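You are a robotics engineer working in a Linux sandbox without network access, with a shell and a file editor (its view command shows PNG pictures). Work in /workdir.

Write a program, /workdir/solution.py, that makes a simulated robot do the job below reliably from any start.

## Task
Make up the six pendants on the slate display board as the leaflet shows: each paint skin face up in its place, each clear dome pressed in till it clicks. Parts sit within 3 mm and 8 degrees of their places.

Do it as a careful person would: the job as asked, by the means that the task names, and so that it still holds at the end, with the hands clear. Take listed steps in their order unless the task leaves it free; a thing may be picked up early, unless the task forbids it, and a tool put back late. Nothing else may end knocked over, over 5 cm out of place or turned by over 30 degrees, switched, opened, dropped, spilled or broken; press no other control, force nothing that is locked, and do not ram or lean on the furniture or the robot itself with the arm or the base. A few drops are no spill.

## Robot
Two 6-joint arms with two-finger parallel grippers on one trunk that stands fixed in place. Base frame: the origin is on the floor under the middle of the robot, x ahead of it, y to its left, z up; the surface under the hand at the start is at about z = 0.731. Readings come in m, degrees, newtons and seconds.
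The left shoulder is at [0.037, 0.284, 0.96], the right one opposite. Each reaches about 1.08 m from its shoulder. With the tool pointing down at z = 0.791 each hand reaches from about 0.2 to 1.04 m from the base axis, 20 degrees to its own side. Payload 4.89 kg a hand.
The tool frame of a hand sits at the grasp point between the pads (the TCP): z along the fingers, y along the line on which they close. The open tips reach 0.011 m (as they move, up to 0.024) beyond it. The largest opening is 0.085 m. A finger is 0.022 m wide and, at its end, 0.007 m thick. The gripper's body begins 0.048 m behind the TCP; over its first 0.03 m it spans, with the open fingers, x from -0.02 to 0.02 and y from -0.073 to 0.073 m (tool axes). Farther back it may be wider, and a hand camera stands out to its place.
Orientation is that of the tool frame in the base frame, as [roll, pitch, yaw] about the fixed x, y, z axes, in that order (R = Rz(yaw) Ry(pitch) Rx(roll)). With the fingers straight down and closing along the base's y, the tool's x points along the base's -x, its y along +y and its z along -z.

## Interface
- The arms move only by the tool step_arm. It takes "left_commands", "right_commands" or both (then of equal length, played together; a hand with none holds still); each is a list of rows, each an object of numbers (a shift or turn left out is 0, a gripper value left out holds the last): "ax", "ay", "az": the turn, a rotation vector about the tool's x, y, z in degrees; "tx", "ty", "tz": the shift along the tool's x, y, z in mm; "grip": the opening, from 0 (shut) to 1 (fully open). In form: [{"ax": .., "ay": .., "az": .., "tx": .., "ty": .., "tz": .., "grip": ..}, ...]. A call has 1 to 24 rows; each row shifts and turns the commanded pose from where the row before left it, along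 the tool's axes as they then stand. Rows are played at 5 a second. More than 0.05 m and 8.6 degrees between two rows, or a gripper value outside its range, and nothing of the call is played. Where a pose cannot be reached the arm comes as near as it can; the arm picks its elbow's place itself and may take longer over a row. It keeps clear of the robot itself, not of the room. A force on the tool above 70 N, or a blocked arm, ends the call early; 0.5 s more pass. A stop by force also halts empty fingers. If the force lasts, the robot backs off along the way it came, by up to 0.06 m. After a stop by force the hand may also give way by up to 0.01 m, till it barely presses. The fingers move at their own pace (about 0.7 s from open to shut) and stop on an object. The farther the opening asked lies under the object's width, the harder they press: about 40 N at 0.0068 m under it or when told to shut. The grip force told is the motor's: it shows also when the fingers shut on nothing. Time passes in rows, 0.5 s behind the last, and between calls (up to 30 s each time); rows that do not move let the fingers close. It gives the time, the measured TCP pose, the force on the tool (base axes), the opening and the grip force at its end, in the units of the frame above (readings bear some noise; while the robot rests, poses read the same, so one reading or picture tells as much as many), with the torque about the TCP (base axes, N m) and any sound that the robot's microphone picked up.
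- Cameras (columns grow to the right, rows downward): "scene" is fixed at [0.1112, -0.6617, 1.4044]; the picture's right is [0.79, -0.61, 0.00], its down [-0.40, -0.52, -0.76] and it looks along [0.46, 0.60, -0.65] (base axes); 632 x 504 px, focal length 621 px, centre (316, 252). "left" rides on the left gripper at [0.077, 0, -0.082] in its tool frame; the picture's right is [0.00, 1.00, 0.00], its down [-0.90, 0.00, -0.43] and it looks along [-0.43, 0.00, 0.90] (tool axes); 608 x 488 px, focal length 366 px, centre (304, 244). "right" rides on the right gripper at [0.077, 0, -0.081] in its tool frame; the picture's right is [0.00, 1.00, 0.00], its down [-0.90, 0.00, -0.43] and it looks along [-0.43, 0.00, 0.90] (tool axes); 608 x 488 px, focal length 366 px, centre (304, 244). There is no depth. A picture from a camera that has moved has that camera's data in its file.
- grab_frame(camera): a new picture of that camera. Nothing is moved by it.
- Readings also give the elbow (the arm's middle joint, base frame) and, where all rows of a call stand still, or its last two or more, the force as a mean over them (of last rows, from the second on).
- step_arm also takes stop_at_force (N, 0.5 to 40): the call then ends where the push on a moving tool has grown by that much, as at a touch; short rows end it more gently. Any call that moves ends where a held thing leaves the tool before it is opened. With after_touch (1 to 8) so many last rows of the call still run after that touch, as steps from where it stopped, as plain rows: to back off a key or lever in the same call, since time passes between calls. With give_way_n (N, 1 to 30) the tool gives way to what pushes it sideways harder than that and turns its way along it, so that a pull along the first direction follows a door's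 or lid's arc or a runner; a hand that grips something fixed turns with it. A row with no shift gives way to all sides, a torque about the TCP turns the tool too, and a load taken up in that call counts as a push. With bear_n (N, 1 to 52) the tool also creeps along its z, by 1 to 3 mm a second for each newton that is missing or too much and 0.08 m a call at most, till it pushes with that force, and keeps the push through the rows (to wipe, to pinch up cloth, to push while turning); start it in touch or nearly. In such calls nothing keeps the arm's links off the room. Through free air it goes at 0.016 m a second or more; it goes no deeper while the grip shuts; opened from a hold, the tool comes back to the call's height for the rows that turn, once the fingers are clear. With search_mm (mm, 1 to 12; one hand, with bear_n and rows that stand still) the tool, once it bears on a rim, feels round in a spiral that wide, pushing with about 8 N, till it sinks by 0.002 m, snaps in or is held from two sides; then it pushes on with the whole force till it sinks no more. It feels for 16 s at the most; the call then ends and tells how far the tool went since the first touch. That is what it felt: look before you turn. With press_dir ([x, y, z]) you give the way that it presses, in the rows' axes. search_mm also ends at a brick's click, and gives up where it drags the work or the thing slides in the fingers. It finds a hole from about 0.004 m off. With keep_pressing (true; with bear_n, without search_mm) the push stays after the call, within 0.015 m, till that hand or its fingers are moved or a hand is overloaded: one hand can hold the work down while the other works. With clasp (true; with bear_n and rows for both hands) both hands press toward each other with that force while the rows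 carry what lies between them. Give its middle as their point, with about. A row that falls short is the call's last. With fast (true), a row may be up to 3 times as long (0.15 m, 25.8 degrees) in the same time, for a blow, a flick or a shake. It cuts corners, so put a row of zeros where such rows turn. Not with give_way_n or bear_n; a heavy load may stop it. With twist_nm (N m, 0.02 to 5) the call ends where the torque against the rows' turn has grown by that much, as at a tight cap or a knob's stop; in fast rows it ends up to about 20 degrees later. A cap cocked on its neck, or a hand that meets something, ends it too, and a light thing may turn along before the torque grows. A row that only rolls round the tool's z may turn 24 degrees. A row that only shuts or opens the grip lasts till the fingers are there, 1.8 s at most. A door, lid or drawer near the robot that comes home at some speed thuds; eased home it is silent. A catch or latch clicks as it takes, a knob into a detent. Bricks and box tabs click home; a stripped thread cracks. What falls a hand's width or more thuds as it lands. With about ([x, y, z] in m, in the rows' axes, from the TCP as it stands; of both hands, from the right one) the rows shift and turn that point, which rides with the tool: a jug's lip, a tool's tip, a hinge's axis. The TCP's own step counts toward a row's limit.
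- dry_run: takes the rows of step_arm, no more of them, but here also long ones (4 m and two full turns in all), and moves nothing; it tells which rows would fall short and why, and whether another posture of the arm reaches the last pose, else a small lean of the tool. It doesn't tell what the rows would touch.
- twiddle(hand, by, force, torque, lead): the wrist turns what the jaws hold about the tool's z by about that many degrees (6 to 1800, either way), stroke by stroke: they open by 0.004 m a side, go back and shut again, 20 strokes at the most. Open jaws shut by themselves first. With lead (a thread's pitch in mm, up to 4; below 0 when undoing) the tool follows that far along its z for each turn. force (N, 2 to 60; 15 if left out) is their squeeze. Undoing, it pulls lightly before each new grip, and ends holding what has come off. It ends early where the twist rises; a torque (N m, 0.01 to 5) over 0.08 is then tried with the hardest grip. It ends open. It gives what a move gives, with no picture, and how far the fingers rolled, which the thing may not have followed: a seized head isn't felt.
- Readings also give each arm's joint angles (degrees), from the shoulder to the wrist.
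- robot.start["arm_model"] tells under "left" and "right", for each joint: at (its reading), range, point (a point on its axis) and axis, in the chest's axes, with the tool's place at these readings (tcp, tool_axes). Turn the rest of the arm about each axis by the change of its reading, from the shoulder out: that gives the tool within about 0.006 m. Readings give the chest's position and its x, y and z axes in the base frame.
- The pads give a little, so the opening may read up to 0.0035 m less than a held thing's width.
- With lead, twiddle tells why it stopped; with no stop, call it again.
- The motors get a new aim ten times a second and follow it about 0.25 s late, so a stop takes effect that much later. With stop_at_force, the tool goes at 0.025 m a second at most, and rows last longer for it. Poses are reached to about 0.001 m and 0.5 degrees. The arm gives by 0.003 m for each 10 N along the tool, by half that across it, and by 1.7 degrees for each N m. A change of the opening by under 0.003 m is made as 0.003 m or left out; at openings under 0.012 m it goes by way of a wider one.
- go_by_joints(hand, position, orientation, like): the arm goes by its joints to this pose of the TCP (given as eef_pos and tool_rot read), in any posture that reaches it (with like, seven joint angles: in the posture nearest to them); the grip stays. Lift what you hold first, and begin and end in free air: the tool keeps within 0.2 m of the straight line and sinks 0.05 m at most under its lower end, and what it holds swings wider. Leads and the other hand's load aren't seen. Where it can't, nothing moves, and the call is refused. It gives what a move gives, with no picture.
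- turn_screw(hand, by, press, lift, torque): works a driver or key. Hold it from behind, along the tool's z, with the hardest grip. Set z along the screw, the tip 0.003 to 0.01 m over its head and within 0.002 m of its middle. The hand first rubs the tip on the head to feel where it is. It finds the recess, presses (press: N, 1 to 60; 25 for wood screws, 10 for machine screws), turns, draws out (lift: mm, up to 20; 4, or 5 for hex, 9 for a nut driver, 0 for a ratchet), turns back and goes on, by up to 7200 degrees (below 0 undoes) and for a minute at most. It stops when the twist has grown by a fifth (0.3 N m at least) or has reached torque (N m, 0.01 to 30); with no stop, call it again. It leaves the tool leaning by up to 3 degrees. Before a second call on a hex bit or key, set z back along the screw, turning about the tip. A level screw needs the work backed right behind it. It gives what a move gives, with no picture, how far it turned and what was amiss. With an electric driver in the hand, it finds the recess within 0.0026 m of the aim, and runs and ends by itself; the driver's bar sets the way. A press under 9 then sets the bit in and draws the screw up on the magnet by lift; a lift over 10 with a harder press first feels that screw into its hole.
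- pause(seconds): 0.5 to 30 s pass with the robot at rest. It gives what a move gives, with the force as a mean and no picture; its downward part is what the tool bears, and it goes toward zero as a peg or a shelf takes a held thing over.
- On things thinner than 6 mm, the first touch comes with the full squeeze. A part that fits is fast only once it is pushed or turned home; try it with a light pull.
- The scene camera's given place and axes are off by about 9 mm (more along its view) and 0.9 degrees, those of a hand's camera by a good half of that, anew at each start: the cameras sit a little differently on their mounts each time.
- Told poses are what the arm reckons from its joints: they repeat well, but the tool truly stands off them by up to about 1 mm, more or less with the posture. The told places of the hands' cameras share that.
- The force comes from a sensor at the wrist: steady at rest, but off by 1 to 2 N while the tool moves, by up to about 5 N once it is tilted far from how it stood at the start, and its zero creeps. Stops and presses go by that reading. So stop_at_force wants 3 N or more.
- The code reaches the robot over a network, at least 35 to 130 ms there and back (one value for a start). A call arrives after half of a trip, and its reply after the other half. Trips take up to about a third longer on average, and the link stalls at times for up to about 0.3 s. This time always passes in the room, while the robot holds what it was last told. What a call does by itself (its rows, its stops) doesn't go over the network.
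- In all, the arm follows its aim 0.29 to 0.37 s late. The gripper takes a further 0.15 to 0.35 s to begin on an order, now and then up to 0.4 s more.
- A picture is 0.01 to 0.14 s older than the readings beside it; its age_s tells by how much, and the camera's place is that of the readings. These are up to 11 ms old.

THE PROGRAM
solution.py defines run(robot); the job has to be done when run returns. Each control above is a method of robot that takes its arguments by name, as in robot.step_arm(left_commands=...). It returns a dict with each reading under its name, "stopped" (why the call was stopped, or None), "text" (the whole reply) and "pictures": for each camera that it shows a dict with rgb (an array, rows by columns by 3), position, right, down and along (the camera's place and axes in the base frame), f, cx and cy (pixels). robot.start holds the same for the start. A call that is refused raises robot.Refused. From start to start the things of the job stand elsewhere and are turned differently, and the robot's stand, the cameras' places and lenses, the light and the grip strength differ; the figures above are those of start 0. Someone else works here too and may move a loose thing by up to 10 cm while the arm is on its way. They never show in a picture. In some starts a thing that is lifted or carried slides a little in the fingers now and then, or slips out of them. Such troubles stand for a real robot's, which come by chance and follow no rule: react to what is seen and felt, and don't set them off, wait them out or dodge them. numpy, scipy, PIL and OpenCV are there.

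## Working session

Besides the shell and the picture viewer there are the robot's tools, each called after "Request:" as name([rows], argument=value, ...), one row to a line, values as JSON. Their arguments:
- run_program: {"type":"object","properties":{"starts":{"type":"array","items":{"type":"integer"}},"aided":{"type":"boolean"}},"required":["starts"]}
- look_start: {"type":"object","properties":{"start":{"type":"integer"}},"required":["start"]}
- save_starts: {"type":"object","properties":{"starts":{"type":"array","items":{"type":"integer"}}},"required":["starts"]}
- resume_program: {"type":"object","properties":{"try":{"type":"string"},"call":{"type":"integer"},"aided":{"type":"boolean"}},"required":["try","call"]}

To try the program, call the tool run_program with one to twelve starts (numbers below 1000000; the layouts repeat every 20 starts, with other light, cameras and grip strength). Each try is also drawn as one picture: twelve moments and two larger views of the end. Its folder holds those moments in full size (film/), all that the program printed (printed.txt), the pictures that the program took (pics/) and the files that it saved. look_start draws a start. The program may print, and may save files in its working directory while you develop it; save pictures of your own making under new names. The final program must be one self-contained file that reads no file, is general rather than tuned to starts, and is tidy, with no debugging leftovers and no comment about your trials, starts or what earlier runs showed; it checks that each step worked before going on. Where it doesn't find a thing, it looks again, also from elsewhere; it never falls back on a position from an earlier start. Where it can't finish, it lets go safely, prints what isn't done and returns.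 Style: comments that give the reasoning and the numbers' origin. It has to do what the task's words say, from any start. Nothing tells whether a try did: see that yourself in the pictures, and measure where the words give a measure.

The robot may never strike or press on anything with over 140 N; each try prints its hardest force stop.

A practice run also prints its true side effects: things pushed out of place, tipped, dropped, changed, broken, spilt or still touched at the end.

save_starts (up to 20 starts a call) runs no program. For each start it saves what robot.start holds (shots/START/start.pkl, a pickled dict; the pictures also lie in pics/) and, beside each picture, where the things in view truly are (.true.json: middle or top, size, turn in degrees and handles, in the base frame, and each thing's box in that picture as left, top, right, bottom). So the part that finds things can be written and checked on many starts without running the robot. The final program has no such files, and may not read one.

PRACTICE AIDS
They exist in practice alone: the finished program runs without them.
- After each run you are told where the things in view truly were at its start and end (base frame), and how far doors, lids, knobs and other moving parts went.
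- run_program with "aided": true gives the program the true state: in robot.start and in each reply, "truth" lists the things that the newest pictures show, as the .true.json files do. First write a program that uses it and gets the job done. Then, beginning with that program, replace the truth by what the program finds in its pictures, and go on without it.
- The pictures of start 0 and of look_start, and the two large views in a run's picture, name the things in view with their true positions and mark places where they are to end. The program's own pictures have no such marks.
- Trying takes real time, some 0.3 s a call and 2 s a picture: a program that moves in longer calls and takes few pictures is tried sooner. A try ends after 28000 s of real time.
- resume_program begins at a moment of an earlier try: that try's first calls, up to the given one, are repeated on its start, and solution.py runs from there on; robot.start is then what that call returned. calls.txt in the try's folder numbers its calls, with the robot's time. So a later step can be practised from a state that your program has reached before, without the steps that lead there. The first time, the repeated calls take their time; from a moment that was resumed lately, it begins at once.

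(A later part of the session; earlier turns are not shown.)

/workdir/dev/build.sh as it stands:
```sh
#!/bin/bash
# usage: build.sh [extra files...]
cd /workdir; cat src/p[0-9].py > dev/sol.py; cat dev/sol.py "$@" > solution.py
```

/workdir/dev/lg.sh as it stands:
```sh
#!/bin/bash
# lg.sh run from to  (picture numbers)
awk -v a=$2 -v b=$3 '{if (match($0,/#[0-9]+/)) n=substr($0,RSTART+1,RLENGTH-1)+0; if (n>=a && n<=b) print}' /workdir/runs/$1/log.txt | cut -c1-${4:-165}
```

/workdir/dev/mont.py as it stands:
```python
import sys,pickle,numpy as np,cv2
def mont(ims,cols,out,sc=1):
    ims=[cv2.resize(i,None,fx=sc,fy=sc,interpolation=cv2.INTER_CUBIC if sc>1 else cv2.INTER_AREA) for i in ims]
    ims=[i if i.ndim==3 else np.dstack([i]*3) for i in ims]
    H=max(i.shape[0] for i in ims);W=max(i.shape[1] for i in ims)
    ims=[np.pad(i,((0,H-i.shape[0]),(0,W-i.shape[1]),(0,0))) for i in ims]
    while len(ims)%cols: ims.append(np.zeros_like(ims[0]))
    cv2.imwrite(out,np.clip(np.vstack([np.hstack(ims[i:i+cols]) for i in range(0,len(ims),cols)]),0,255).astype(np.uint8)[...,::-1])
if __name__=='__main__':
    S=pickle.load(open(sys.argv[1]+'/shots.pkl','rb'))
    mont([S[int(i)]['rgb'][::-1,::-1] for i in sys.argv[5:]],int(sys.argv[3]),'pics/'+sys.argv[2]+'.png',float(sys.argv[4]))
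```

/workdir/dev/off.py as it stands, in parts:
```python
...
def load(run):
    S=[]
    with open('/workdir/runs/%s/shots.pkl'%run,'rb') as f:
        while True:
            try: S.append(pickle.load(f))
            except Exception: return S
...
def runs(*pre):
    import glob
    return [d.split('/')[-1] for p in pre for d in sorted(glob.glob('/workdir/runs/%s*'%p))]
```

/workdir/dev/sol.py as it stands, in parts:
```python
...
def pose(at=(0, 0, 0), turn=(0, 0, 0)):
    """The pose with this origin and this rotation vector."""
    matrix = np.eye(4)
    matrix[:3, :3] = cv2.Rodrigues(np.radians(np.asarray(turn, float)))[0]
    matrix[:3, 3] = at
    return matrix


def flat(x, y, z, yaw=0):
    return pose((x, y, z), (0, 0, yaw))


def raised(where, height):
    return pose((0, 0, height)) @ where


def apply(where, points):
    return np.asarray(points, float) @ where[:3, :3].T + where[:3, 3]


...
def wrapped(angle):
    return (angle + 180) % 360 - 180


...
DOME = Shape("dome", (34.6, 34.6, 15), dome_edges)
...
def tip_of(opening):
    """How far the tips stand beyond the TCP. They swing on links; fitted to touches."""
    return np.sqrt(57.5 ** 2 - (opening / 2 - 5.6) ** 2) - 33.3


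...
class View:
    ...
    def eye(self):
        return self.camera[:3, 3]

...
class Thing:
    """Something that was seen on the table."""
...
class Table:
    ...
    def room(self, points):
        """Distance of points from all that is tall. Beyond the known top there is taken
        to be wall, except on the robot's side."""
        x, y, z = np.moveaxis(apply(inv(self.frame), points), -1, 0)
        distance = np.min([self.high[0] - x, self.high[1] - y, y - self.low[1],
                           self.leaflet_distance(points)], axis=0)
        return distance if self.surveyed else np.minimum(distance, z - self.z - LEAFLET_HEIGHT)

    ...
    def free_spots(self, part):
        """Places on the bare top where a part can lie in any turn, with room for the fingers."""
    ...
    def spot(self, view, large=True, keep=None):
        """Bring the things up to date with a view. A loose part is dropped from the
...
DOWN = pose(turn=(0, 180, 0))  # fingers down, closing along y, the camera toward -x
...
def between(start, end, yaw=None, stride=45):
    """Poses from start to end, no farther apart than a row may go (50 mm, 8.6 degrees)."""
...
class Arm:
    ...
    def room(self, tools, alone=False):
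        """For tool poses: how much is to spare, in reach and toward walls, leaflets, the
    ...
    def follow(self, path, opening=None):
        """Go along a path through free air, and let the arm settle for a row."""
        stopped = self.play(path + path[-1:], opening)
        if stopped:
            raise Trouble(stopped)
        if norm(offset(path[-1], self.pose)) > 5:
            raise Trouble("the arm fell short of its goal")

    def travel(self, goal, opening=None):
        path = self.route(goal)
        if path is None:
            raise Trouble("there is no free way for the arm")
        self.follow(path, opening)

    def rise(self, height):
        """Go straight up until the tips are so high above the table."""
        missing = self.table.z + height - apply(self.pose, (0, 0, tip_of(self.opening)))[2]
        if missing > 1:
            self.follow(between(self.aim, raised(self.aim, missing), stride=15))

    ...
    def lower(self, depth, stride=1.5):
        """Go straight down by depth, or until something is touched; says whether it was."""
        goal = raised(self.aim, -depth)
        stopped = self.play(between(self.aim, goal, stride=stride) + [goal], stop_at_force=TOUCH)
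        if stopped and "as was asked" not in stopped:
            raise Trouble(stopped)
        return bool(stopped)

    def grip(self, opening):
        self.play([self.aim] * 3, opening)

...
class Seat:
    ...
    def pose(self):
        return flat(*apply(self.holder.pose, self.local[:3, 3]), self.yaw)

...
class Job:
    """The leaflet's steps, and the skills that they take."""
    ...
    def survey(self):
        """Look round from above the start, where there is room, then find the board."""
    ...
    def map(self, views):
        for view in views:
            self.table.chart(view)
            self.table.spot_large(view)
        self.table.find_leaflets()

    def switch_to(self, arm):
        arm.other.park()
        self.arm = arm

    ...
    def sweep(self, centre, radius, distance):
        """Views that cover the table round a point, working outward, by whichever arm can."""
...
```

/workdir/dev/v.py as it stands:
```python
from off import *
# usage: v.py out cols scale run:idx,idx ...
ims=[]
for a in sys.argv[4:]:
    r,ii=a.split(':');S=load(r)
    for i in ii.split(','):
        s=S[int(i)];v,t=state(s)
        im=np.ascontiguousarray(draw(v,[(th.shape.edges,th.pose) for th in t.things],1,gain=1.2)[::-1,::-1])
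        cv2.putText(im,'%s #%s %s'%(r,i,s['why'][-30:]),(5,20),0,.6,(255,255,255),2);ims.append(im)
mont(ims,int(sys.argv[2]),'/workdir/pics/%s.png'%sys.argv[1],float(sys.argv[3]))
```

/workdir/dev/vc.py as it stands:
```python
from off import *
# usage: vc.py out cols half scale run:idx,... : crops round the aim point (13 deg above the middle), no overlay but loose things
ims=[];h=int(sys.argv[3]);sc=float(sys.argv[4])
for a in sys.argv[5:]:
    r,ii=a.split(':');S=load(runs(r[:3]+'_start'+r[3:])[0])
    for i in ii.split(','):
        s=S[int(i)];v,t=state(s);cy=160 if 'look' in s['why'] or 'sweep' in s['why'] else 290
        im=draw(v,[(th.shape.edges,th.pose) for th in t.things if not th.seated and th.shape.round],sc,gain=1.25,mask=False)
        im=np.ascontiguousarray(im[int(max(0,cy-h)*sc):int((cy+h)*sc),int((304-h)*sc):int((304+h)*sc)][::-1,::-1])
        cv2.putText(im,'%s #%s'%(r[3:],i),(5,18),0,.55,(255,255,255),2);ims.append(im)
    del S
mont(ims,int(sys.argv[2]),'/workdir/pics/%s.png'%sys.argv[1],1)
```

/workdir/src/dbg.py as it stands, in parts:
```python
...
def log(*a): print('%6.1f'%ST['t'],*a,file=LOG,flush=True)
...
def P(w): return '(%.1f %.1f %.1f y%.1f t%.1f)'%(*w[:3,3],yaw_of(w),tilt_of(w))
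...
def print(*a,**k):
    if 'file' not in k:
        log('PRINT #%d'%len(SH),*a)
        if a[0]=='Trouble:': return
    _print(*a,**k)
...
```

```bash
cd /workdir/dev; ./lg.sh 018_start211 95 135 200 | grep -v lower
```

```text
 651.0 locate_holder #95 (501.4 269.7 742.7 y-168.3 t0.3) 0.91 TRUE d(-0.6 -0.3) foot742 y-168 t0
 651.0 sits True #96 [-0.58 -0.3   0.98 -0.01 -0.1   0.42] 0.00 TRUE d(-0.7 0.5) foot752 y-168 t0
 651.0 find === red skin try 1 #97 (603.6 -55.2 744.6 y-0.0 t0.1)
 656.6 examine #98 (603.7 -50.4 747.4 y-87.0 t0.0) level True TRUE d(-0.3 0.6) foot748 y-87 t0
 656.6 pick left cost 2.4 open 48 tool (603.7 -50.4 770.8 y-42.0 t0.0) -> (573.3 206.8 778.3 y-123.4 t0.0)
 674.3 picked #100 (604.1 -51.1 747.5 y-87.0 t0.4) 0.73 (604.0 -51.5 747.5 y-87.0 t0.5) 0.78 TRUE d(0.0 -0.5) foot748 y-87 t0
 678.4 hold #101 w33.8 at [ 0.28 -0.17 23.48] d [ 0.04 -0.05 -0.42] rot [ 0.07  0.05 -0.  ] sc 0.78 0.78
 678.4 locate_holder #101 (573.0 206.5 751.5 y-167.9 t0.2) 0.87 TRUE d(-1.0 -0.2) foot752 y-168 t0
 692.5 locate_holder #102 (573.3 206.7 752.1 y-168.4 t0.1) 0.85 TRUE d(-0.7 -0.0) foot752 y-168 t0
 692.5 sits True #103 [ 0.56 -0.51  0.5   0.    0.    1.58] 0.00 TRUE d(-1.3 0.0) foot755 y-168 t0
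 692.5 find === yellow skin try 1 #104 (609.0 -175.1 750.2 y0.0 t0.2)
 700.5 examine #105 (610.8 -174.4 747.4 y-87.0 t0.0) level True TRUE d(-0.2 0.6) foot748 y-87 t0
 700.5 pick left cost 1.5 open 48 tool (610.8 -174.4 770.8 y-87.0 t0.0) -> (516.8 194.9 778.3 y-168.4 t0.0)
 715.5 picked #107 (610.7 -175.2 747.6 y-87.0 t0.4) 0.83 (610.4 -175.1 747.6 y-87.0 t0.5) 0.84 TRUE d(-0.6 -0.1) foot748 y-87 t0
 720.3 hold #108 w33.8 at [-0.52  0.24 22.89] d [-0.1   0.65 -0.32] rot [ 0.39 -0.06  0.  ] sc 0.75 0.75
 720.3 locate_holder #108 (517.1 194.7 751.5 y-168.4 t0.3) 0.90 TRUE d(-0.9 0.0) foot752 y-168 t0
 737.6 locate_holder #109 (516.9 195.2 752.3 y-168.4 t0.3) 0.93 TRUE d(-1.1 0.5) foot752 y-168 t0
 737.6 sits True #110 [-0.05 -0.91  0.5   0.    0.    0.39] 0.00 TRUE d(-1.2 0.1) foot755 y-168 t0
 737.6 find === green skin try 1 #111 (548.2 -54.6 745.4 y-0.0 t0.2)
 745.3 examine #112 (541.6 -54.0 747.4 y-87.0 t0.0) level True TRUE d(-1.4 -0.0) foot748 y-87 t0
 745.3 pick left cost 2.4 open 48 tool (541.6 -54.0 770.8 y-87.0 t0.0) -> (459.8 183.9 778.3 y-168.4 t0.0)
 760.9 picked #114 (541.9 -54.7 747.5 y-87.0 t0.2) 0.82 (541.3 -54.9 747.5 y-87.0 t0.3) 0.85 TRUE d(-0.7 0.1) foot748 y-87 t0
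 765.6 hold #115 w33.1 at [-0.02 -0.19 23.75] d [-0.08  0.15  0.08] rot [-0.16 -0.26 -0.  ] sc 0.80 0.80
 765.6 locate_holder #115 (459.9 183.9 751.5 y-168.2 t0.3) 0.94 TRUE d(-1.1 0.2) foot752 y-168 t0
 779.3 locate_holder #116 (459.8 183.9 752.2 y-168.4 t0.3) 0.93 TRUE d(-1.2 0.2) foot752 y-168 t0
 779.3 sits True #117 [  0.49  -0.19   0.5    0.     0.   -11.6 ] 0.00 TRUE d(-0.7 -0.0) foot755 y180 t0
 779.3 find === blue skin try 1 #118 (549.0 -177.6 748.6 y-0.0 t0.1)
 787.1 examine #119 (548.6 -177.9 747.4 y-87.0 t0.0) level True TRUE d(-0.4 0.1) foot748 y-87 t0
 787.1 pick left cost 2.7 open 48 tool (548.6 -177.9 770.8 y-72.0 t0.0) -> (557.3 285.9 778.3 y-153.4 t0.0)
 803.2 picked #121 (548.8 -178.4 747.5 y-87.0 t0.1) 0.81 (548.8 -178.7 747.5 y-87.0 t0.3) 0.85 TRUE d(-0.2 -0.7) foot748 y-87 t0
 808.6 hold #122 w33.4 at [ 0.11 -0.18 23.35] d [ 0.07 -0.   -0.42] rot [-0.11 -0.3  -0.  ] sc 0.76 0.76
 808.6 locate_holder #122 (557.3 285.7 751.5 y-169.1 t0.4) 0.87 TRUE d(-0.8 -0.0) foot752 y-169 t0
 824.1 locate_holder #123 (557.0 285.8 752.1 y-168.4 t0.4) 0.92 TRUE d(-1.1 0.0) foot752 y-169 t0
 824.1 sits True #124 [-0.26  0.68  0.5   0.    0.    7.42] 0.00 TRUE d(-1.6 -0.9) foot755 y-165 t0
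 824.1 find === purple skin try 1 #125 (545.2 -115.8 748.7 y0.0 t0.3)
 832.6 examine #126 (545.3 -115.8 747.4 y-87.0 t0.0) level True TRUE d(-0.7 0.2) foot748 y-87 t0
 832.6 pick left cost 2.4 open 48 tool (545.3 -115.8 770.8 y-72.0 t0.0) -> (499.9 273.4 778.3 y-153.4 t0.0)
 848.5 picked #128 (545.2 -116.6 747.5 y-87.0 t0.2) 0.78 (545.1 -116.9 747.5 y-87.0 t0.4) 0.78 TRUE d(-0.9 0.1) foot748 y-87 t0
 853.4 hold #129 w33.4 at [-0.29 -0.26 22.46] d [-0.21 -0.04 -0.82] rot [-0.07  0.25  0.  ] sc 0.77 0.77
 853.4 locate_holder #129 (499.9 273.1 751.5 y-168.3 t0.3) 0.88 TRUE d(-1.1 0.4) foot752 y-168 t0
 867.0 locate_holder #130 (499.9 273.3 751.7 y-168.4 t0.4) 0.92 TRUE d(-1.1 0.6) foot752 y-168 t0
 867.0 sits True #131 [ 0.13 -0.01  0.5   0.    0.    4.41] 0.00 TRUE d(-1.3 0.3) foot755 y-165 t0
 867.0 find === pink skin try 1 #132 (607.0 -112.4 749.6 y-0.0 t0.0)
 875.5 examine #133 (607.2 -112.5 747.4 y-87.0 t0.0) level True TRUE d(-0.8 0.5) foot748 y-87 t0
 875.5 pick left cost 2.7 open 48 tool (607.2 -112.5 770.8 y-57.0 t0.0) -> (444.3 262.2 778.3 y-138.4 t0.0)
 890.1 picked #135 (607.3 -113.0 747.6 y-87.0 t0.4) 0.78 (607.3 -113.4 747.6 y-87.0 t0.5) 0.77 TRUE d(-0.7 -0.4) foot748 y-87 t0
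```

```bash
cd /workdir/dev; cat > t40.py <<'E'
from off import *
for r in runs(*sys.argv[1:]):
    S=load(r);H={};by=None
    for i,s in enumerate(S):
        for t in s['truth'] or []:
            if 'display strip' in t['name'] and 'centre' in t: by=t['yaw']
        for t in s['truth'] or []:
            if 'skin disc' in t['name'] and 'centre' in t and t['foot_top_z'][0]*1000-s['z']>24 and t['foot_top_z'][0]*1000-s['z']<30:
                h=H.setdefault(t['name'].split()[0],[]);e=int(wrapped(t['yaw']-by))
                if not h or abs(h[-1][1]-e)>1: h.append((i,e))
    print(r[-3:],' | '.join(k[:2]+' '+' '.join('%d:%d'%x for x in h) for k,h in H.items()))
    del S
E
python t40.py 018; ./lg.sh 018_start211 139 170 150 | grep -v -e picked -e examine -e hold
```

```text
200 re 135:0 | ye 142:0 182:2 | gr 149:0 | bl 156:0 | pu 163:0 | pi 170:0
201 re 92:3 | ye 99:-3 | gr 106:-3 | bl 113:-4 | pu 120:-1 | pi 127:-4
202 re 84:5 | ye 91:1 | gr 98:2 | bl 105:2 | pu 112:4 146:7 | pi 119:1
204 re 8:-12 90:-2 | ye 8:-12 97:2 | gr 8:-12 104:-1 | bl 8:-12 111:3 | pu 8:-12 118:2 | pi 8:-12 125:1
205 re 0:169 | ye 0:169 | gr 0:169 | bl 0:169 386:-4 | pu 0:169 393:4 | pi 0:169 400:3
206 re 146:2 | ye 153:0 | gr 160:2 208:-1 | bl 167:0 213:3 | pu 174:3 226:1 | pi 181:-1
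207 re 0:-9 90:0 132:2 | ye 0:-9 97:-1 | gr 0:-9 104:3 142:5 | bl 0:-9 111:-3 | pu 0:-9 118:-1 | pi 0:-9 125:3
210 re 92:0 | ye 99:-1 | gr 106:-1 | bl 113:0 | pu 120:-2 162:0 | pi 127:-13
211 re 102:0 | ye 109:0 149:-3 | gr 116:-12 154:-17 | bl 123:3 159:-9 | pu 130:3 164:-15 | pi 137:-3
212 re 0:101 235:2 | ye 0:101 242:0 275:-2 | gr 0:101 249:-4 | bl 0:101 256:-3 | pu 0:101 263:3 | pi 0:101
213 re 90:3 | ye 97:-1 | gr 104:2 | bl 111:0 152:3 | pu 118:2 157:-7 | pi 125:0
215 re 8:39 90:-4 144:-2 | ye 8:39 97:0 139:2 | gr 8:39 106:-1 | bl 8:39 113:1 | pu 8:39 120:-1 | pi 8:39 127:-3
 911.4 find === dome of the red pendant try 1 #139 (553.1 41.3 731.3 y0.0 t0.5)
 919.4 pick left cost 0.1 open 49 tool (553.1 41.8 754.6 y-135.0 t0.0) -> (573.3 206.7 784.9 y-123.4 t0.0)
 933.2 lower touch False tips 5.3
 947.7 lower touch True tips 35.4 foot 32.2
 958.1 lower touch True tips 47.2
 961.9 read snap None F[-2.6, 1.2, 24.1]
 963.6 press True
 963.6 find === dome of the yellow pendant try 1 #144 (437.1 -40.8 736.5 y0.0 t0.1)
 968.9 pick left cost 0.1 open 49 tool (437.5 -41.3 760.6 y-120.0 t0.0) -> (516.9 195.2 784.9 y-108.4 t0.0)
 985.0 lower touch False tips 11.4
1001.2 lower touch True tips 35.7 foot 33.4
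1005.7 lower touch True tips 35.5 foot 33.2
1016.1 lower touch True tips 47.4
1021.9 read snap None F[-8.7, 1.9, 36.5]
1023.6 press True
1023.6 find === dome of the green pendant try 1 #149 (378.2 -95.4 735.9 y-0.0 t0.3)
1029.0 pick left cost 0.1 open 49 tool (377.8 -95.5 760.6 y-105.0 t0.0) -> (459.8 183.9 784.9 y-93.4 t0.0)
1040.1 lower touch False tips 11.0
1059.2 lower touch True tips 35.9 foot 33.8
1063.5 lower touch True tips 35.8 foot 33.7
1071.7 lower touch True tips 35.9 foot 33.8
1081.8 lower touch True tips 36.0 foot 33.9
1086.1 lower touch True tips 35.8 foot 33.7
1092.0 lower touch True tips 38.3 foot 36.2
1096.1 lower touch True tips 37.5 foot 35.4
1106.2 lower touch True tips 36.1 foot 34.0
1116.6 lower touch True tips 47.2
1122.4 read snap None F[-7.0, 0.1, 38.3]
1124.1 press True
1124.1 find === dome of the blue pendant try 1 #154 (257.3 -74.3 730.4 y-0.0 t0.5)
1129.5 pick left cost 0.1 open 49 tool (258.1 -74.9 754.6 y-75.0 t0.0) -> (557.0 285.8 784.9 y-63.4 t0.0)
1143.2 lower touch False tips 4.8
1161.3 lower touch True tips 35.3 foot 32.5
1171.8 lower touch True tips 47.0
1177.6 read snap None F[-7.1, -2.0, 37.3]
1179.3 press True
1179.3 find === dome of the purple pendant try 1 #159 (352.3 -262.5 726.2 y0.0 t0.1)
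1185.8 pick left cost 0.1 open 49 tool (351.2 -262.4 754.6 y-30.0 t0.0) -> (499.9 273.3 784.9 y-18.4 t0.0)
1197.2 lower touch False tips 4.8
1215.7 lower touch True tips 35.6 foot 33.5
1220.0 lower touch True tips 35.9 foot 33.8
1228.1 lower touch True tips 35.7 foot 33.6
1232.5 lower touch True tips 35.7 foot 33.6
1236.7 lower touch True tips 36.6 foot 34.5
1243.0 lower touch True tips 36.0 foot 33.9
1247.2 lower touch True tips 37.5 foot 35.4
1253.6 lower touch True tips 35.8 foot 33.7
1263.8 lower touch True tips 47.1
1267.6 read snap None F[-6.2, 0.2, 27.3]
1269.3 press True
1269.3 find === dome of the pink pendant try 1 #164 (521.8 -304.7 729.9 y-0.0 t0.3)
1275.5 pick left cost 0.1 open 49 tool (522.1 -304.6 754.6 y30.0 t0.0) -> (444.2 262.2 784.9 y41.6 t0.0)
1287.9 lower touch False tips 5.1
1310.5 lower touch True tips 35.4 foot 33.0
1320.7 lower touch True tips 47.3
1324.5 read snap None F[-3.0, 1.7, 25.1]
1326.2 press True
1328.3 PRINT #169 All six pendants are made up.
1328.3 END real 1626 cpu 154 pics 169
```

```bash
cd /workdir/dev; head -22 ../runs/018_start206/log.txt | cut -c1-260;  ./lg.sh 018_start206 214 228 170; python v.py a 3 0.75 018_start206:0,1,4,8,9,16
```

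```text
  97.4 lower touch False tips 8.3
  99.2 PRINT #15 Trouble: the strip is not felt where it is seen
 135.1 PRINT #23 Trouble: the views of the strip do not agree
 182.9 lower touch True tips 11.9
 184.6 calibrate right [-2.39 -0.6  10.54  0.2   0.28 -0.06] on strip (655.3 179.3 725.4 y-103.9 t0.2) TRUE d(0.3 0.3) foot726 y-104 t0
 212.1 PRINT #38 Trouble: the views of the strip do not agree
 239.4 PRINT #46 Trouble: the views of the strip do not agree
 284.0 lower touch True tips 18.4
 285.5 calibrate left [3.55 3.61 0.21 0.34 0.43 0.11] on board (800.5 242.6 726.2 y75.7 t0.1) TRUE d(-0.5 0.6) foot726 y-104 t0
 317.1 survey z 725.4 strip(595,213) skin rest(837,-53) mat(677,-74) board(800,242) strip(655,179) bezel(623,409) red(864,9) purple(805,-56) green(801,6) pink(872,-49) blue(808,-117) dome(577,-105) dome(724,33) strip(875,574) bezel(526,397) bezel(632,615) beze
 317.1 find === upper strip try 1 #55 (655.9 179.9 726.7 y-103.9 t0.3)
 323.5 examine #56 (655.3 179.6 725.8 y-103.8 t0.2) level True TRUE d(-0.7 0.6) foot726 y-104 t0
 323.5 PRINT #57 Trouble: neither hand can get at the part
 323.5 find === upper strip try 2 #57 (669.0 235.7 726.6 y-103.8 t0.1)
 332.5 examine #58 (669.2 236.0 725.5 y-103.8 t0.2) level True 
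 332.5 PRINT #59 Trouble: neither hand can get at the part
 332.5 find === upper strip try 3 #59 (669.2 236.0 725.5 y-103.8 t0.2)
 344.9 examine #60 (669.2 236.0 726.3 y-103.7 t0.2) level True 
 344.9 PRINT #61 Trouble: neither hand can get at the part
 344.9 find === upper strip try 4 #61 (669.2 236.0 726.3 y-103.7 t0.2)
 356.9 examine #62 (669.2 236.2 726.0 y-103.8 t0.1) level True 
 356.9 PRINT #63 Trouble: neither hand can get at the part
1489.3 examine #214 (902.5 -216.2 725.4 y0.0 t0.0) level True 
1489.3 pick right cost 27.6 open 49 tool (902.2 -215.6 753.5 y-60.0 t16.0) -> (758.6 252.5 783.8 y45.7 t16.0)
1500.7 lower touch False tips 7.5
1504.9 picked #216 (903.0 -216.2 725.3 y-0.0 t0.5) 0.84 (902.8 -216.0 725.3 y-0.0 t0.7) 0.85 
1510.5 hold #217 w34.0 at [ 7.54  0.25 26.9 ] d [-0.19 -0.01 -0.11] rot [ 0.89  0.72 -0.27] sc 0.58 0.58
1510.5 locate_holder #217 (758.4 252.0 748.3 y-104.3 t0.1) 0.87 TRUE d(-0.9 -0.3) foot749 y-105 t0
1517.4 lower touch False tips 37.9 foot 32.0
1520.4 PRINT #218 Trouble: the hand cannot stand upright there
1520.4 find === dome of the purple pendant try 2 #218 (758.5 252.0 757.4 y105.8 t0.1)
1536.8 PRINT #221 Trouble: the part is no longer where it was seen
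1536.8 find === dome of the purple pendant try 3 #221 (607.4 -244.3 726.2 y-0.0 t0.4)
1545.0 examine #222 (607.5 -244.4 725.4 y0.0 t0.0) level True 
1545.0 pick left cost 0.1 open 49 tool (607.5 -244.4 751.6 y45.0 t0.0) -> (758.4 252.0 781.9 y30.7 t0.0)
1556.4 lower touch False tips 4.8
1560.1 picked #224 (607.9 -243.9 725.5 y0.0 t0.1) 0.85 (608.4 -242.6 725.5 y0.0 t0.3) 0.85 
1566.1 hold #225 w34.0 at [-0.8   0.26 25.21] d [ 0.25  0.15 -0.61] rot [-1.14  2.55  0.  ] sc 0.58 0.58
1566.1 locate_holder #225 (758.9 252.3 748.5 y-104.3 t0.0) 0.82 TRUE d(-0.5 0.0) foot749 y-105 t0
1576.3 read snap None F[1.4, 0.6, 24.6]
1577.5 lower touch True tips 48.1 foot 46.0
1577.5 PRINT #226 Trouble: something lies on the seat
1582.1 hold #226 w34.0 at [-0.82 -0.13 25.6 ] d [-0.02 -0.39  0.4 ] rot [ 1.68 -0.26 -0.05] sc 0.63 0.63
1586.4 lower touch True tips 3.3 foot 0.8
1589.8 lay_down LAID (728.4 109.1 725.4 y-14.3 t0.0)
1592.1 find === dome of the purple pendant try 4 #228 (728.4 109.1 725.4 y-14.3 t0.0)
```

View /workdir/pics/a.png

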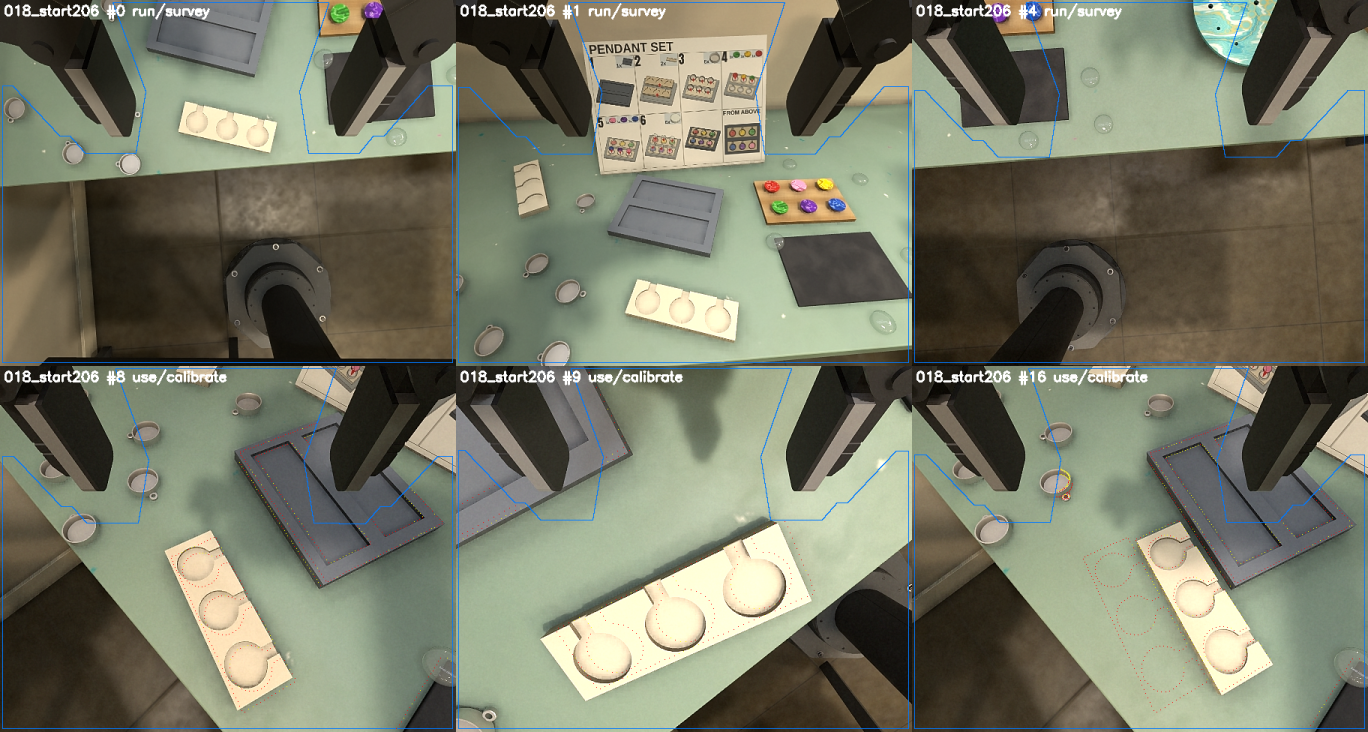

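```bash
cd /workdir; cat > src/x_lean.py <<'E'

def work(self):
    self.use=lambda arm:None
    self.survey();t=self.table;arm=self.arm.other if self.arm.name=='left' else self.arm
    self.switch_to(arm)
    for v in itertools.islice(self.sweep(np.array([600,-450,t.z]),300,400),4): self.map([v]);t.spot(v)
    part=Thing(DOME,np.eye(4));best=None
    spots=t.free_spots(part)
    for s in spots:
        for yaw in range(-60,61,15):
            g=flat(*s,yaw)@DOWN@pose(turn=(0,80,0))@pose((0,0,-23))
            r=arm.room([raised(g,70)])[0]
            lane=apply(flat(*s,yaw),[(x,0,0) for x in (-130,-80,60,120,180)])
            c=max(norm(spots-p,axis=1).min() for p in lane)
            if r>5 and (best is None or c<best[0]): best=(c,s,yaw)
    log(best);_,s,yaw=best
    arm.travel(raised(flat(*s,yaw)@DOWN,130));arm.grip(34)
    for lean in (0,-35,-42,-48,-55,-65,60,68,74,80,86,92):
        g=raised(flat(*s,yaw)@DOWN@pose(turn=(0,lean,0))@pose((0,0,-tip_of(34))),85 if lean<-50 or lean>70 else 50)
        arm.follow(between(arm.aim,g));log('lean',lean);arm.lower(90,2);log(ST['F'],P(arm.pose))
        if lean in(-48,80): self.robot.grab_frame(camera='scene')
        arm.rise(85)
Job.work=work
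E
dev/build.sh src/dbg.py src/x_lean.py
```

```text
(no output)
```

Request:
run_program(starts=[207], aided=true)

```text
start 207: the program ran to its end; ended at 217 s after 74 calls; force stops 0; side effects: none; picture: runs/019_start207/film.png
truly, at the start (base frame, m): slate display board middle [0.654, 0.168, 0.751], turned -81.0 degrees; display strip middle [0.46, 0.184, 0.749], turned 91.0 degrees; display strip middle [0.515, 0.558, 0.749], turned -83.0 degrees; pendant bezel middle [0.714, 0.363, 0.748], turned -35.0 degrees; red paint skin disc middle [0.748, -0.005, 0.763], turned -92.0 degrees; pendant bezel middle [0.764, 0.505, 0.748], turned 174.0 degrees; yellow paint skin disc middle [0.744, -0.129, 0.763], turned -92.0 degrees; pendant bezel middle [0.613, 0.37, 0.748], turned -139.0 degrees; green paint skin disc middle [0.686, -0.003, 0.763], turned -92.0 degrees; pendant bezel middle [0.391, 0.341, 0.748], turned 36.0 degrees; blue paint skin disc middle [0.682, -0.127, 0.763], turned -92.0 degrees; pendant bezel middle [0.457, 0.425, 0.748], turned 135.0 degrees; purple paint skin disc middle [0.684, -0.065, 0.763], turned -92.0 degrees; pendant bezel middle [0.534, 0.355, 0.748], turned -91.0 degrees; pink paint skin disc middle [0.746, -0.067, 0.763], turned -92.0 degrees; clear dome middle [0.916, -0.134, 0.749], turned 159.0 degrees
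truly, at the end (base frame, m): slate display board middle [0.654, 0.168, 0.751], turned -81.0 degrees; display strip middle [0.46, 0.184, 0.749], turned 91.0 degrees; display strip middle [0.515, 0.558, 0.749], turned -83.0 degrees; pendant bezel middle [0.714, 0.363, 0.748], turned -35.0 degrees; red paint skin disc middle [0.748, -0.005, 0.763], turned -92.0 degrees; pendant bezel middle [0.764, 0.505, 0.748], turned 174.0 degrees; yellow paint skin disc middle [0.744, -0.129, 0.763], turned -92.0 degrees; pendant bezel middle [0.613, 0.37, 0.748], turned -139.0 degrees; green paint skin disc middle [0.686, -0.003, 0.763], turned -92.0 degrees; pendant bezel middle [0.391, 0.341, 0.748], turned 36.0 degrees; blue paint skin disc middle [0.682, -0.127, 0.763], turned -92.0 degrees; pendant bezel middle [0.457, 0.425, 0.748], turned 135.0 degrees; purple paint skin disc middle [0.684, -0.065, 0.763], turned -92.0 degrees; pendant bezel middle [0.534, 0.355, 0.748], turned -91.0 degrees; pink paint skin disc middle [0.746, -0.067, 0.763], turned -92.0 degrees; clear dome middle [0.53, -0.219, 0.749], turned -119.0 degrees
```

```bash
cd /workdir; cut -c1-150 runs/019_start207/log.txt | tail -40; ls runs/019_start207/pics | tail -5
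```

```text
  58.0 survey z 742.1 board(655,164) strip(464,184) strip(514,549) mat(525,-69) skin rest(710,-70) dome(499,-68) dome(547,-37) blue(678,-129) bezel(52
  91.1 (np.float64(14.713567545522185), array([ 622.12, -467.6 ,  742.12]), -60)
 106.8 lean 0
 113.5 lower touch True tips 0.1
 113.5 [-0.3, 0.8, 0.7] (622.1 -468.2 765.3 y-60.1 t0.0)
 117.5 lean -35
 123.2 lower touch True tips 6.5
 123.2 [0.3, 0.0, 2.6] (615.3 -456.8 767.5 y-60.0 t35.0)
 126.3 lean -42
 131.6 lower touch True tips 7.5
 131.6 [1.3, 0.3, 3.9] (615.3 -454.5 766.7 y-60.0 t42.1)
 134.8 lean -48
 140.2 lower touch True tips 8.1
 140.2 [0.5, 0.0, 3.6] (612.9 -452.7 765.7 y-60.0 t47.9)
 143.4 lean -55
 152.9 lower touch True tips 9.9
 152.9 [0.9, -0.1, 3.0] (613.2 -450.7 765.2 y-60.0 t55.1)
 156.3 lean -65
 163.3 lower touch True tips 32.7
 163.3 [1.1, -0.1, 4.0] (611.0 -448.8 784.7 y-59.9 t64.7)
 169.1 lean 60
 173.2 lower touch True tips 19.0
 173.2 [-0.5, -0.4, -0.8] (631.7 -484.4 772.8 y-60.0 t59.7)
 176.4 lean 68
 181.7 lower touch True tips 10.4
 181.7 [-1.0, -1.1, 1.1] (633.0 -487.3 761.2 y-60.0 t68.0)
 184.7 lean 74
 192.9 lower touch True tips 22.1
 192.9 [-1.5, -1.2, 1.3] (634.0 -487.8 770.6 y-59.9 t73.9)
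 195.9 lean 80
 203.1 lower touch True tips 32.9
 203.1 [-0.5, -1.5, 1.5] (633.4 -488.8 779.3 y-60.4 t79.3)
 206.0 lean 86
 209.9 lower touch True tips 56.0
 209.9 [-0.5, -2.1, -1.6] (633.5 -487.9 799.6 y-59.9 t86.4)
 212.3 lean 92
 215.8 lower touch True tips 60.3
 215.8 [-1.3, -2.2, 0.7] (634.4 -488.6 801.9 y-60.0 t88.7)
 217.1 END real 186 cpu 85 pics 13
038_right.png
058_scene.json
058_scene.png
086_scene.json
086_scene.png
```

```bash
cd /workdir/dev; python - <<'E'
from off import *
ims=[cv2.imread('/workdir/runs/019_start207/pics/%s_scene.png'%i)[...,::-1] for i in ('058','086')]
mont(ims,2,'/workdir/pics/a.png',1)
E
tail -22 ../runs/019_start207/calls.txt | cut -c1-220
```

```text
53 165.0 s step_arm
54 169.1 s step_arm
55 173.2 s step_arm
56 175.1 s step_arm
57 176.4 s step_arm
58 181.7 s step_arm
59 183.6 s step_arm
60 184.7 s step_arm
61 190.2 s step_arm
62 192.9 s step_arm
63 194.8 s step_arm
64 195.9 s step_arm
65 201.4 s step_arm
66 203.1 s step_arm
67 203.2 s grab_frame
68 204.9 s step_arm
69 206.0 s step_arm
70 209.9 s step_arm
71 211.2 s step_arm
72 212.3 s step_arm
73 215.8 s step_arm
74 217.1 s step_arm
```

View /workdir/pics/a.png

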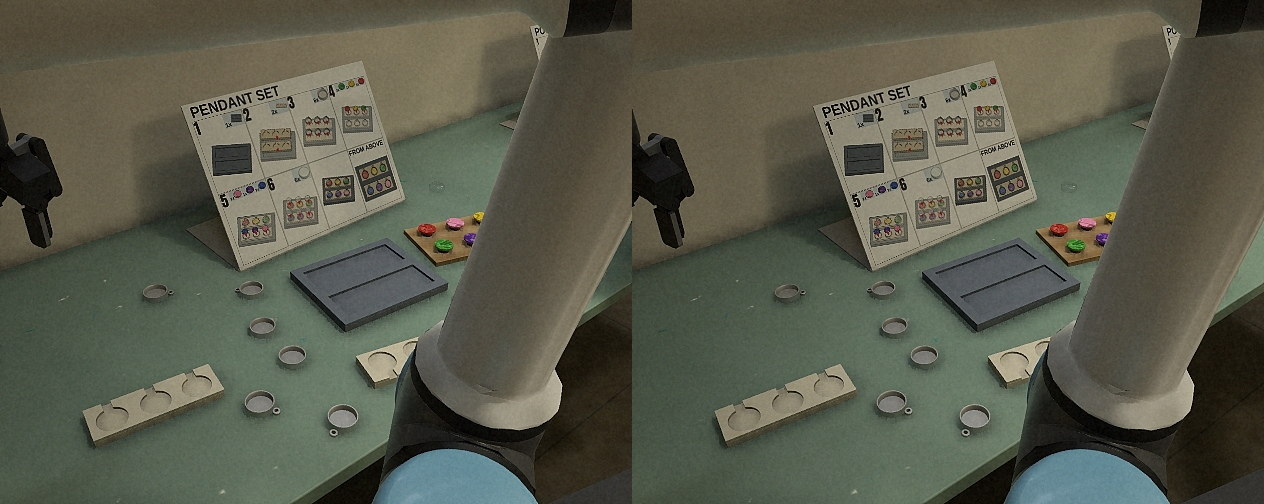

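```bash
cd /workdir/dev; python vc.py a 4 150 1.2 018212:78,79,80,81 017109:79,104 017117:53,67 017108:217 017114:295 017116:307 017119:195; cat t28.py t29.py
```

```text
from off import *
import sol
# locate on recorded pairs:  run i j shape x y spread
def go(r,i,j,name,x,y,spread,yaw=0,colour=None):
    S=load(r);v,tb=state(S[j]);v0,_=state(S[i]);sh=SHAPES[name]
    tb.things=[t for t in tb.things if t.seated or not(t.shape.round or t.shape is sh)]
    p=Thing(sh,flat(x,y,tb.z+10,yaw),colour);p.spread=spread;t0=time.time();F=[]
    f0=sol.fit
    def f(*a,**k): r=f0(*a,**k);F.append(r);return r
    sol.fit=f;ok=tb.locate([v0,v],p);sol.fit=f0
    print(r,name,ok,p.middle,'tilt %.0f yaw %.0f'%(tilt_of(p.pose),yaw_of(p.pose)),p.level,p.colour,np.array([f[1] for f in F]),'%.1fs'%(time.time()-t0),'base %.0f'%np.degrees(np.arccos(unit(v.eye-p.middle)@unit(v0.eye-p.middle))),[(t['c'],t['tilt'],t['yaw']) for t in trues(S[j],name) if norm(t['c'][:2]-(x,y))<spread])
if __name__=='__main__':
    go('012_start103',171,234,'dome',640,110,22)
    go('012_start103',171,160,'dome',640,110,22)
    go('012_start103',171,160,'dome',600,100,70)
    go('012_start104',107,113,'skin',500,250,70,colour='red')
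    go('012_start104',112,113,'skin',520,270,22,colour='red')
    go('012_start106',27,310,'strip',640,234,70,-95)
    go('012_start103',65,66,'bezel',480,520,22)
    go('012_start105',45,46,'bezel',510,300,22)
    go('012_start107',108,109,'skin',653,-151,22,colour='yellow')
    go('012_start103',144,145,'dome',330,-86,22)
    go('012_start103',148,149,'dome',435,-227,22)
from off import *
import sol
def pairs(*pre):
    for r in runs(*pre):
        S=load(r)
        for l in open('/workdir/runs/%s/log.txt'%r):
            w=l.split()
            if len(w)>1 and w[1]=='PAIR': yield r,S,w[2],int(w[3]),int(w[4]),*map(float,w[5:8]),None if w[8]=='None' else w[8]
if __name__=='__main__':
  for r,S,name,i,j,x,y,yaw,col in pairs('014','015'):
    if name not in sys.argv[1:]: continue
    v,tb=state(S[j]);v0,_=state(S[i]);sh=SHAPES[name]
    p=min(tb.all(sh),key=lambda t:norm(t.middle[:2]-(x,y)));t0=time.time();F=[]
    f0=sol.fit
    def f(*a,**k): r=f0(*a,**k);F.append((*r,a[2]));return r
    sol.fit=f;ok=tb.locate([v0,v],p);sol.fit=f0
    T=[t for s in S[i:j+1] for t in trues(s,name) if norm(t['c'][:2]-(x,y))<22]
    b=max(F,key=SCORE) if F else (p.pose,0,p.pose)
    print(r[-3:],i,name,ok,p.level,p.colour,'d',T and apply(b[0],sh.middle)-T[0]['c'],'tilt %.0f from %.0f dyaw %.0f'%(tilt_of(b[0]),tilt_of(b[2]),wrapped(yaw_of(p.pose)-T[0]['yaw']) if T else 999),np.array([f[1] for f in F[:10]]),'%.1fs'%(time.time()-t0),'base %.0f'%np.degrees(np.arccos(unit(v.eye-p.middle)@unit(v0.eye-p.middle))))
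```

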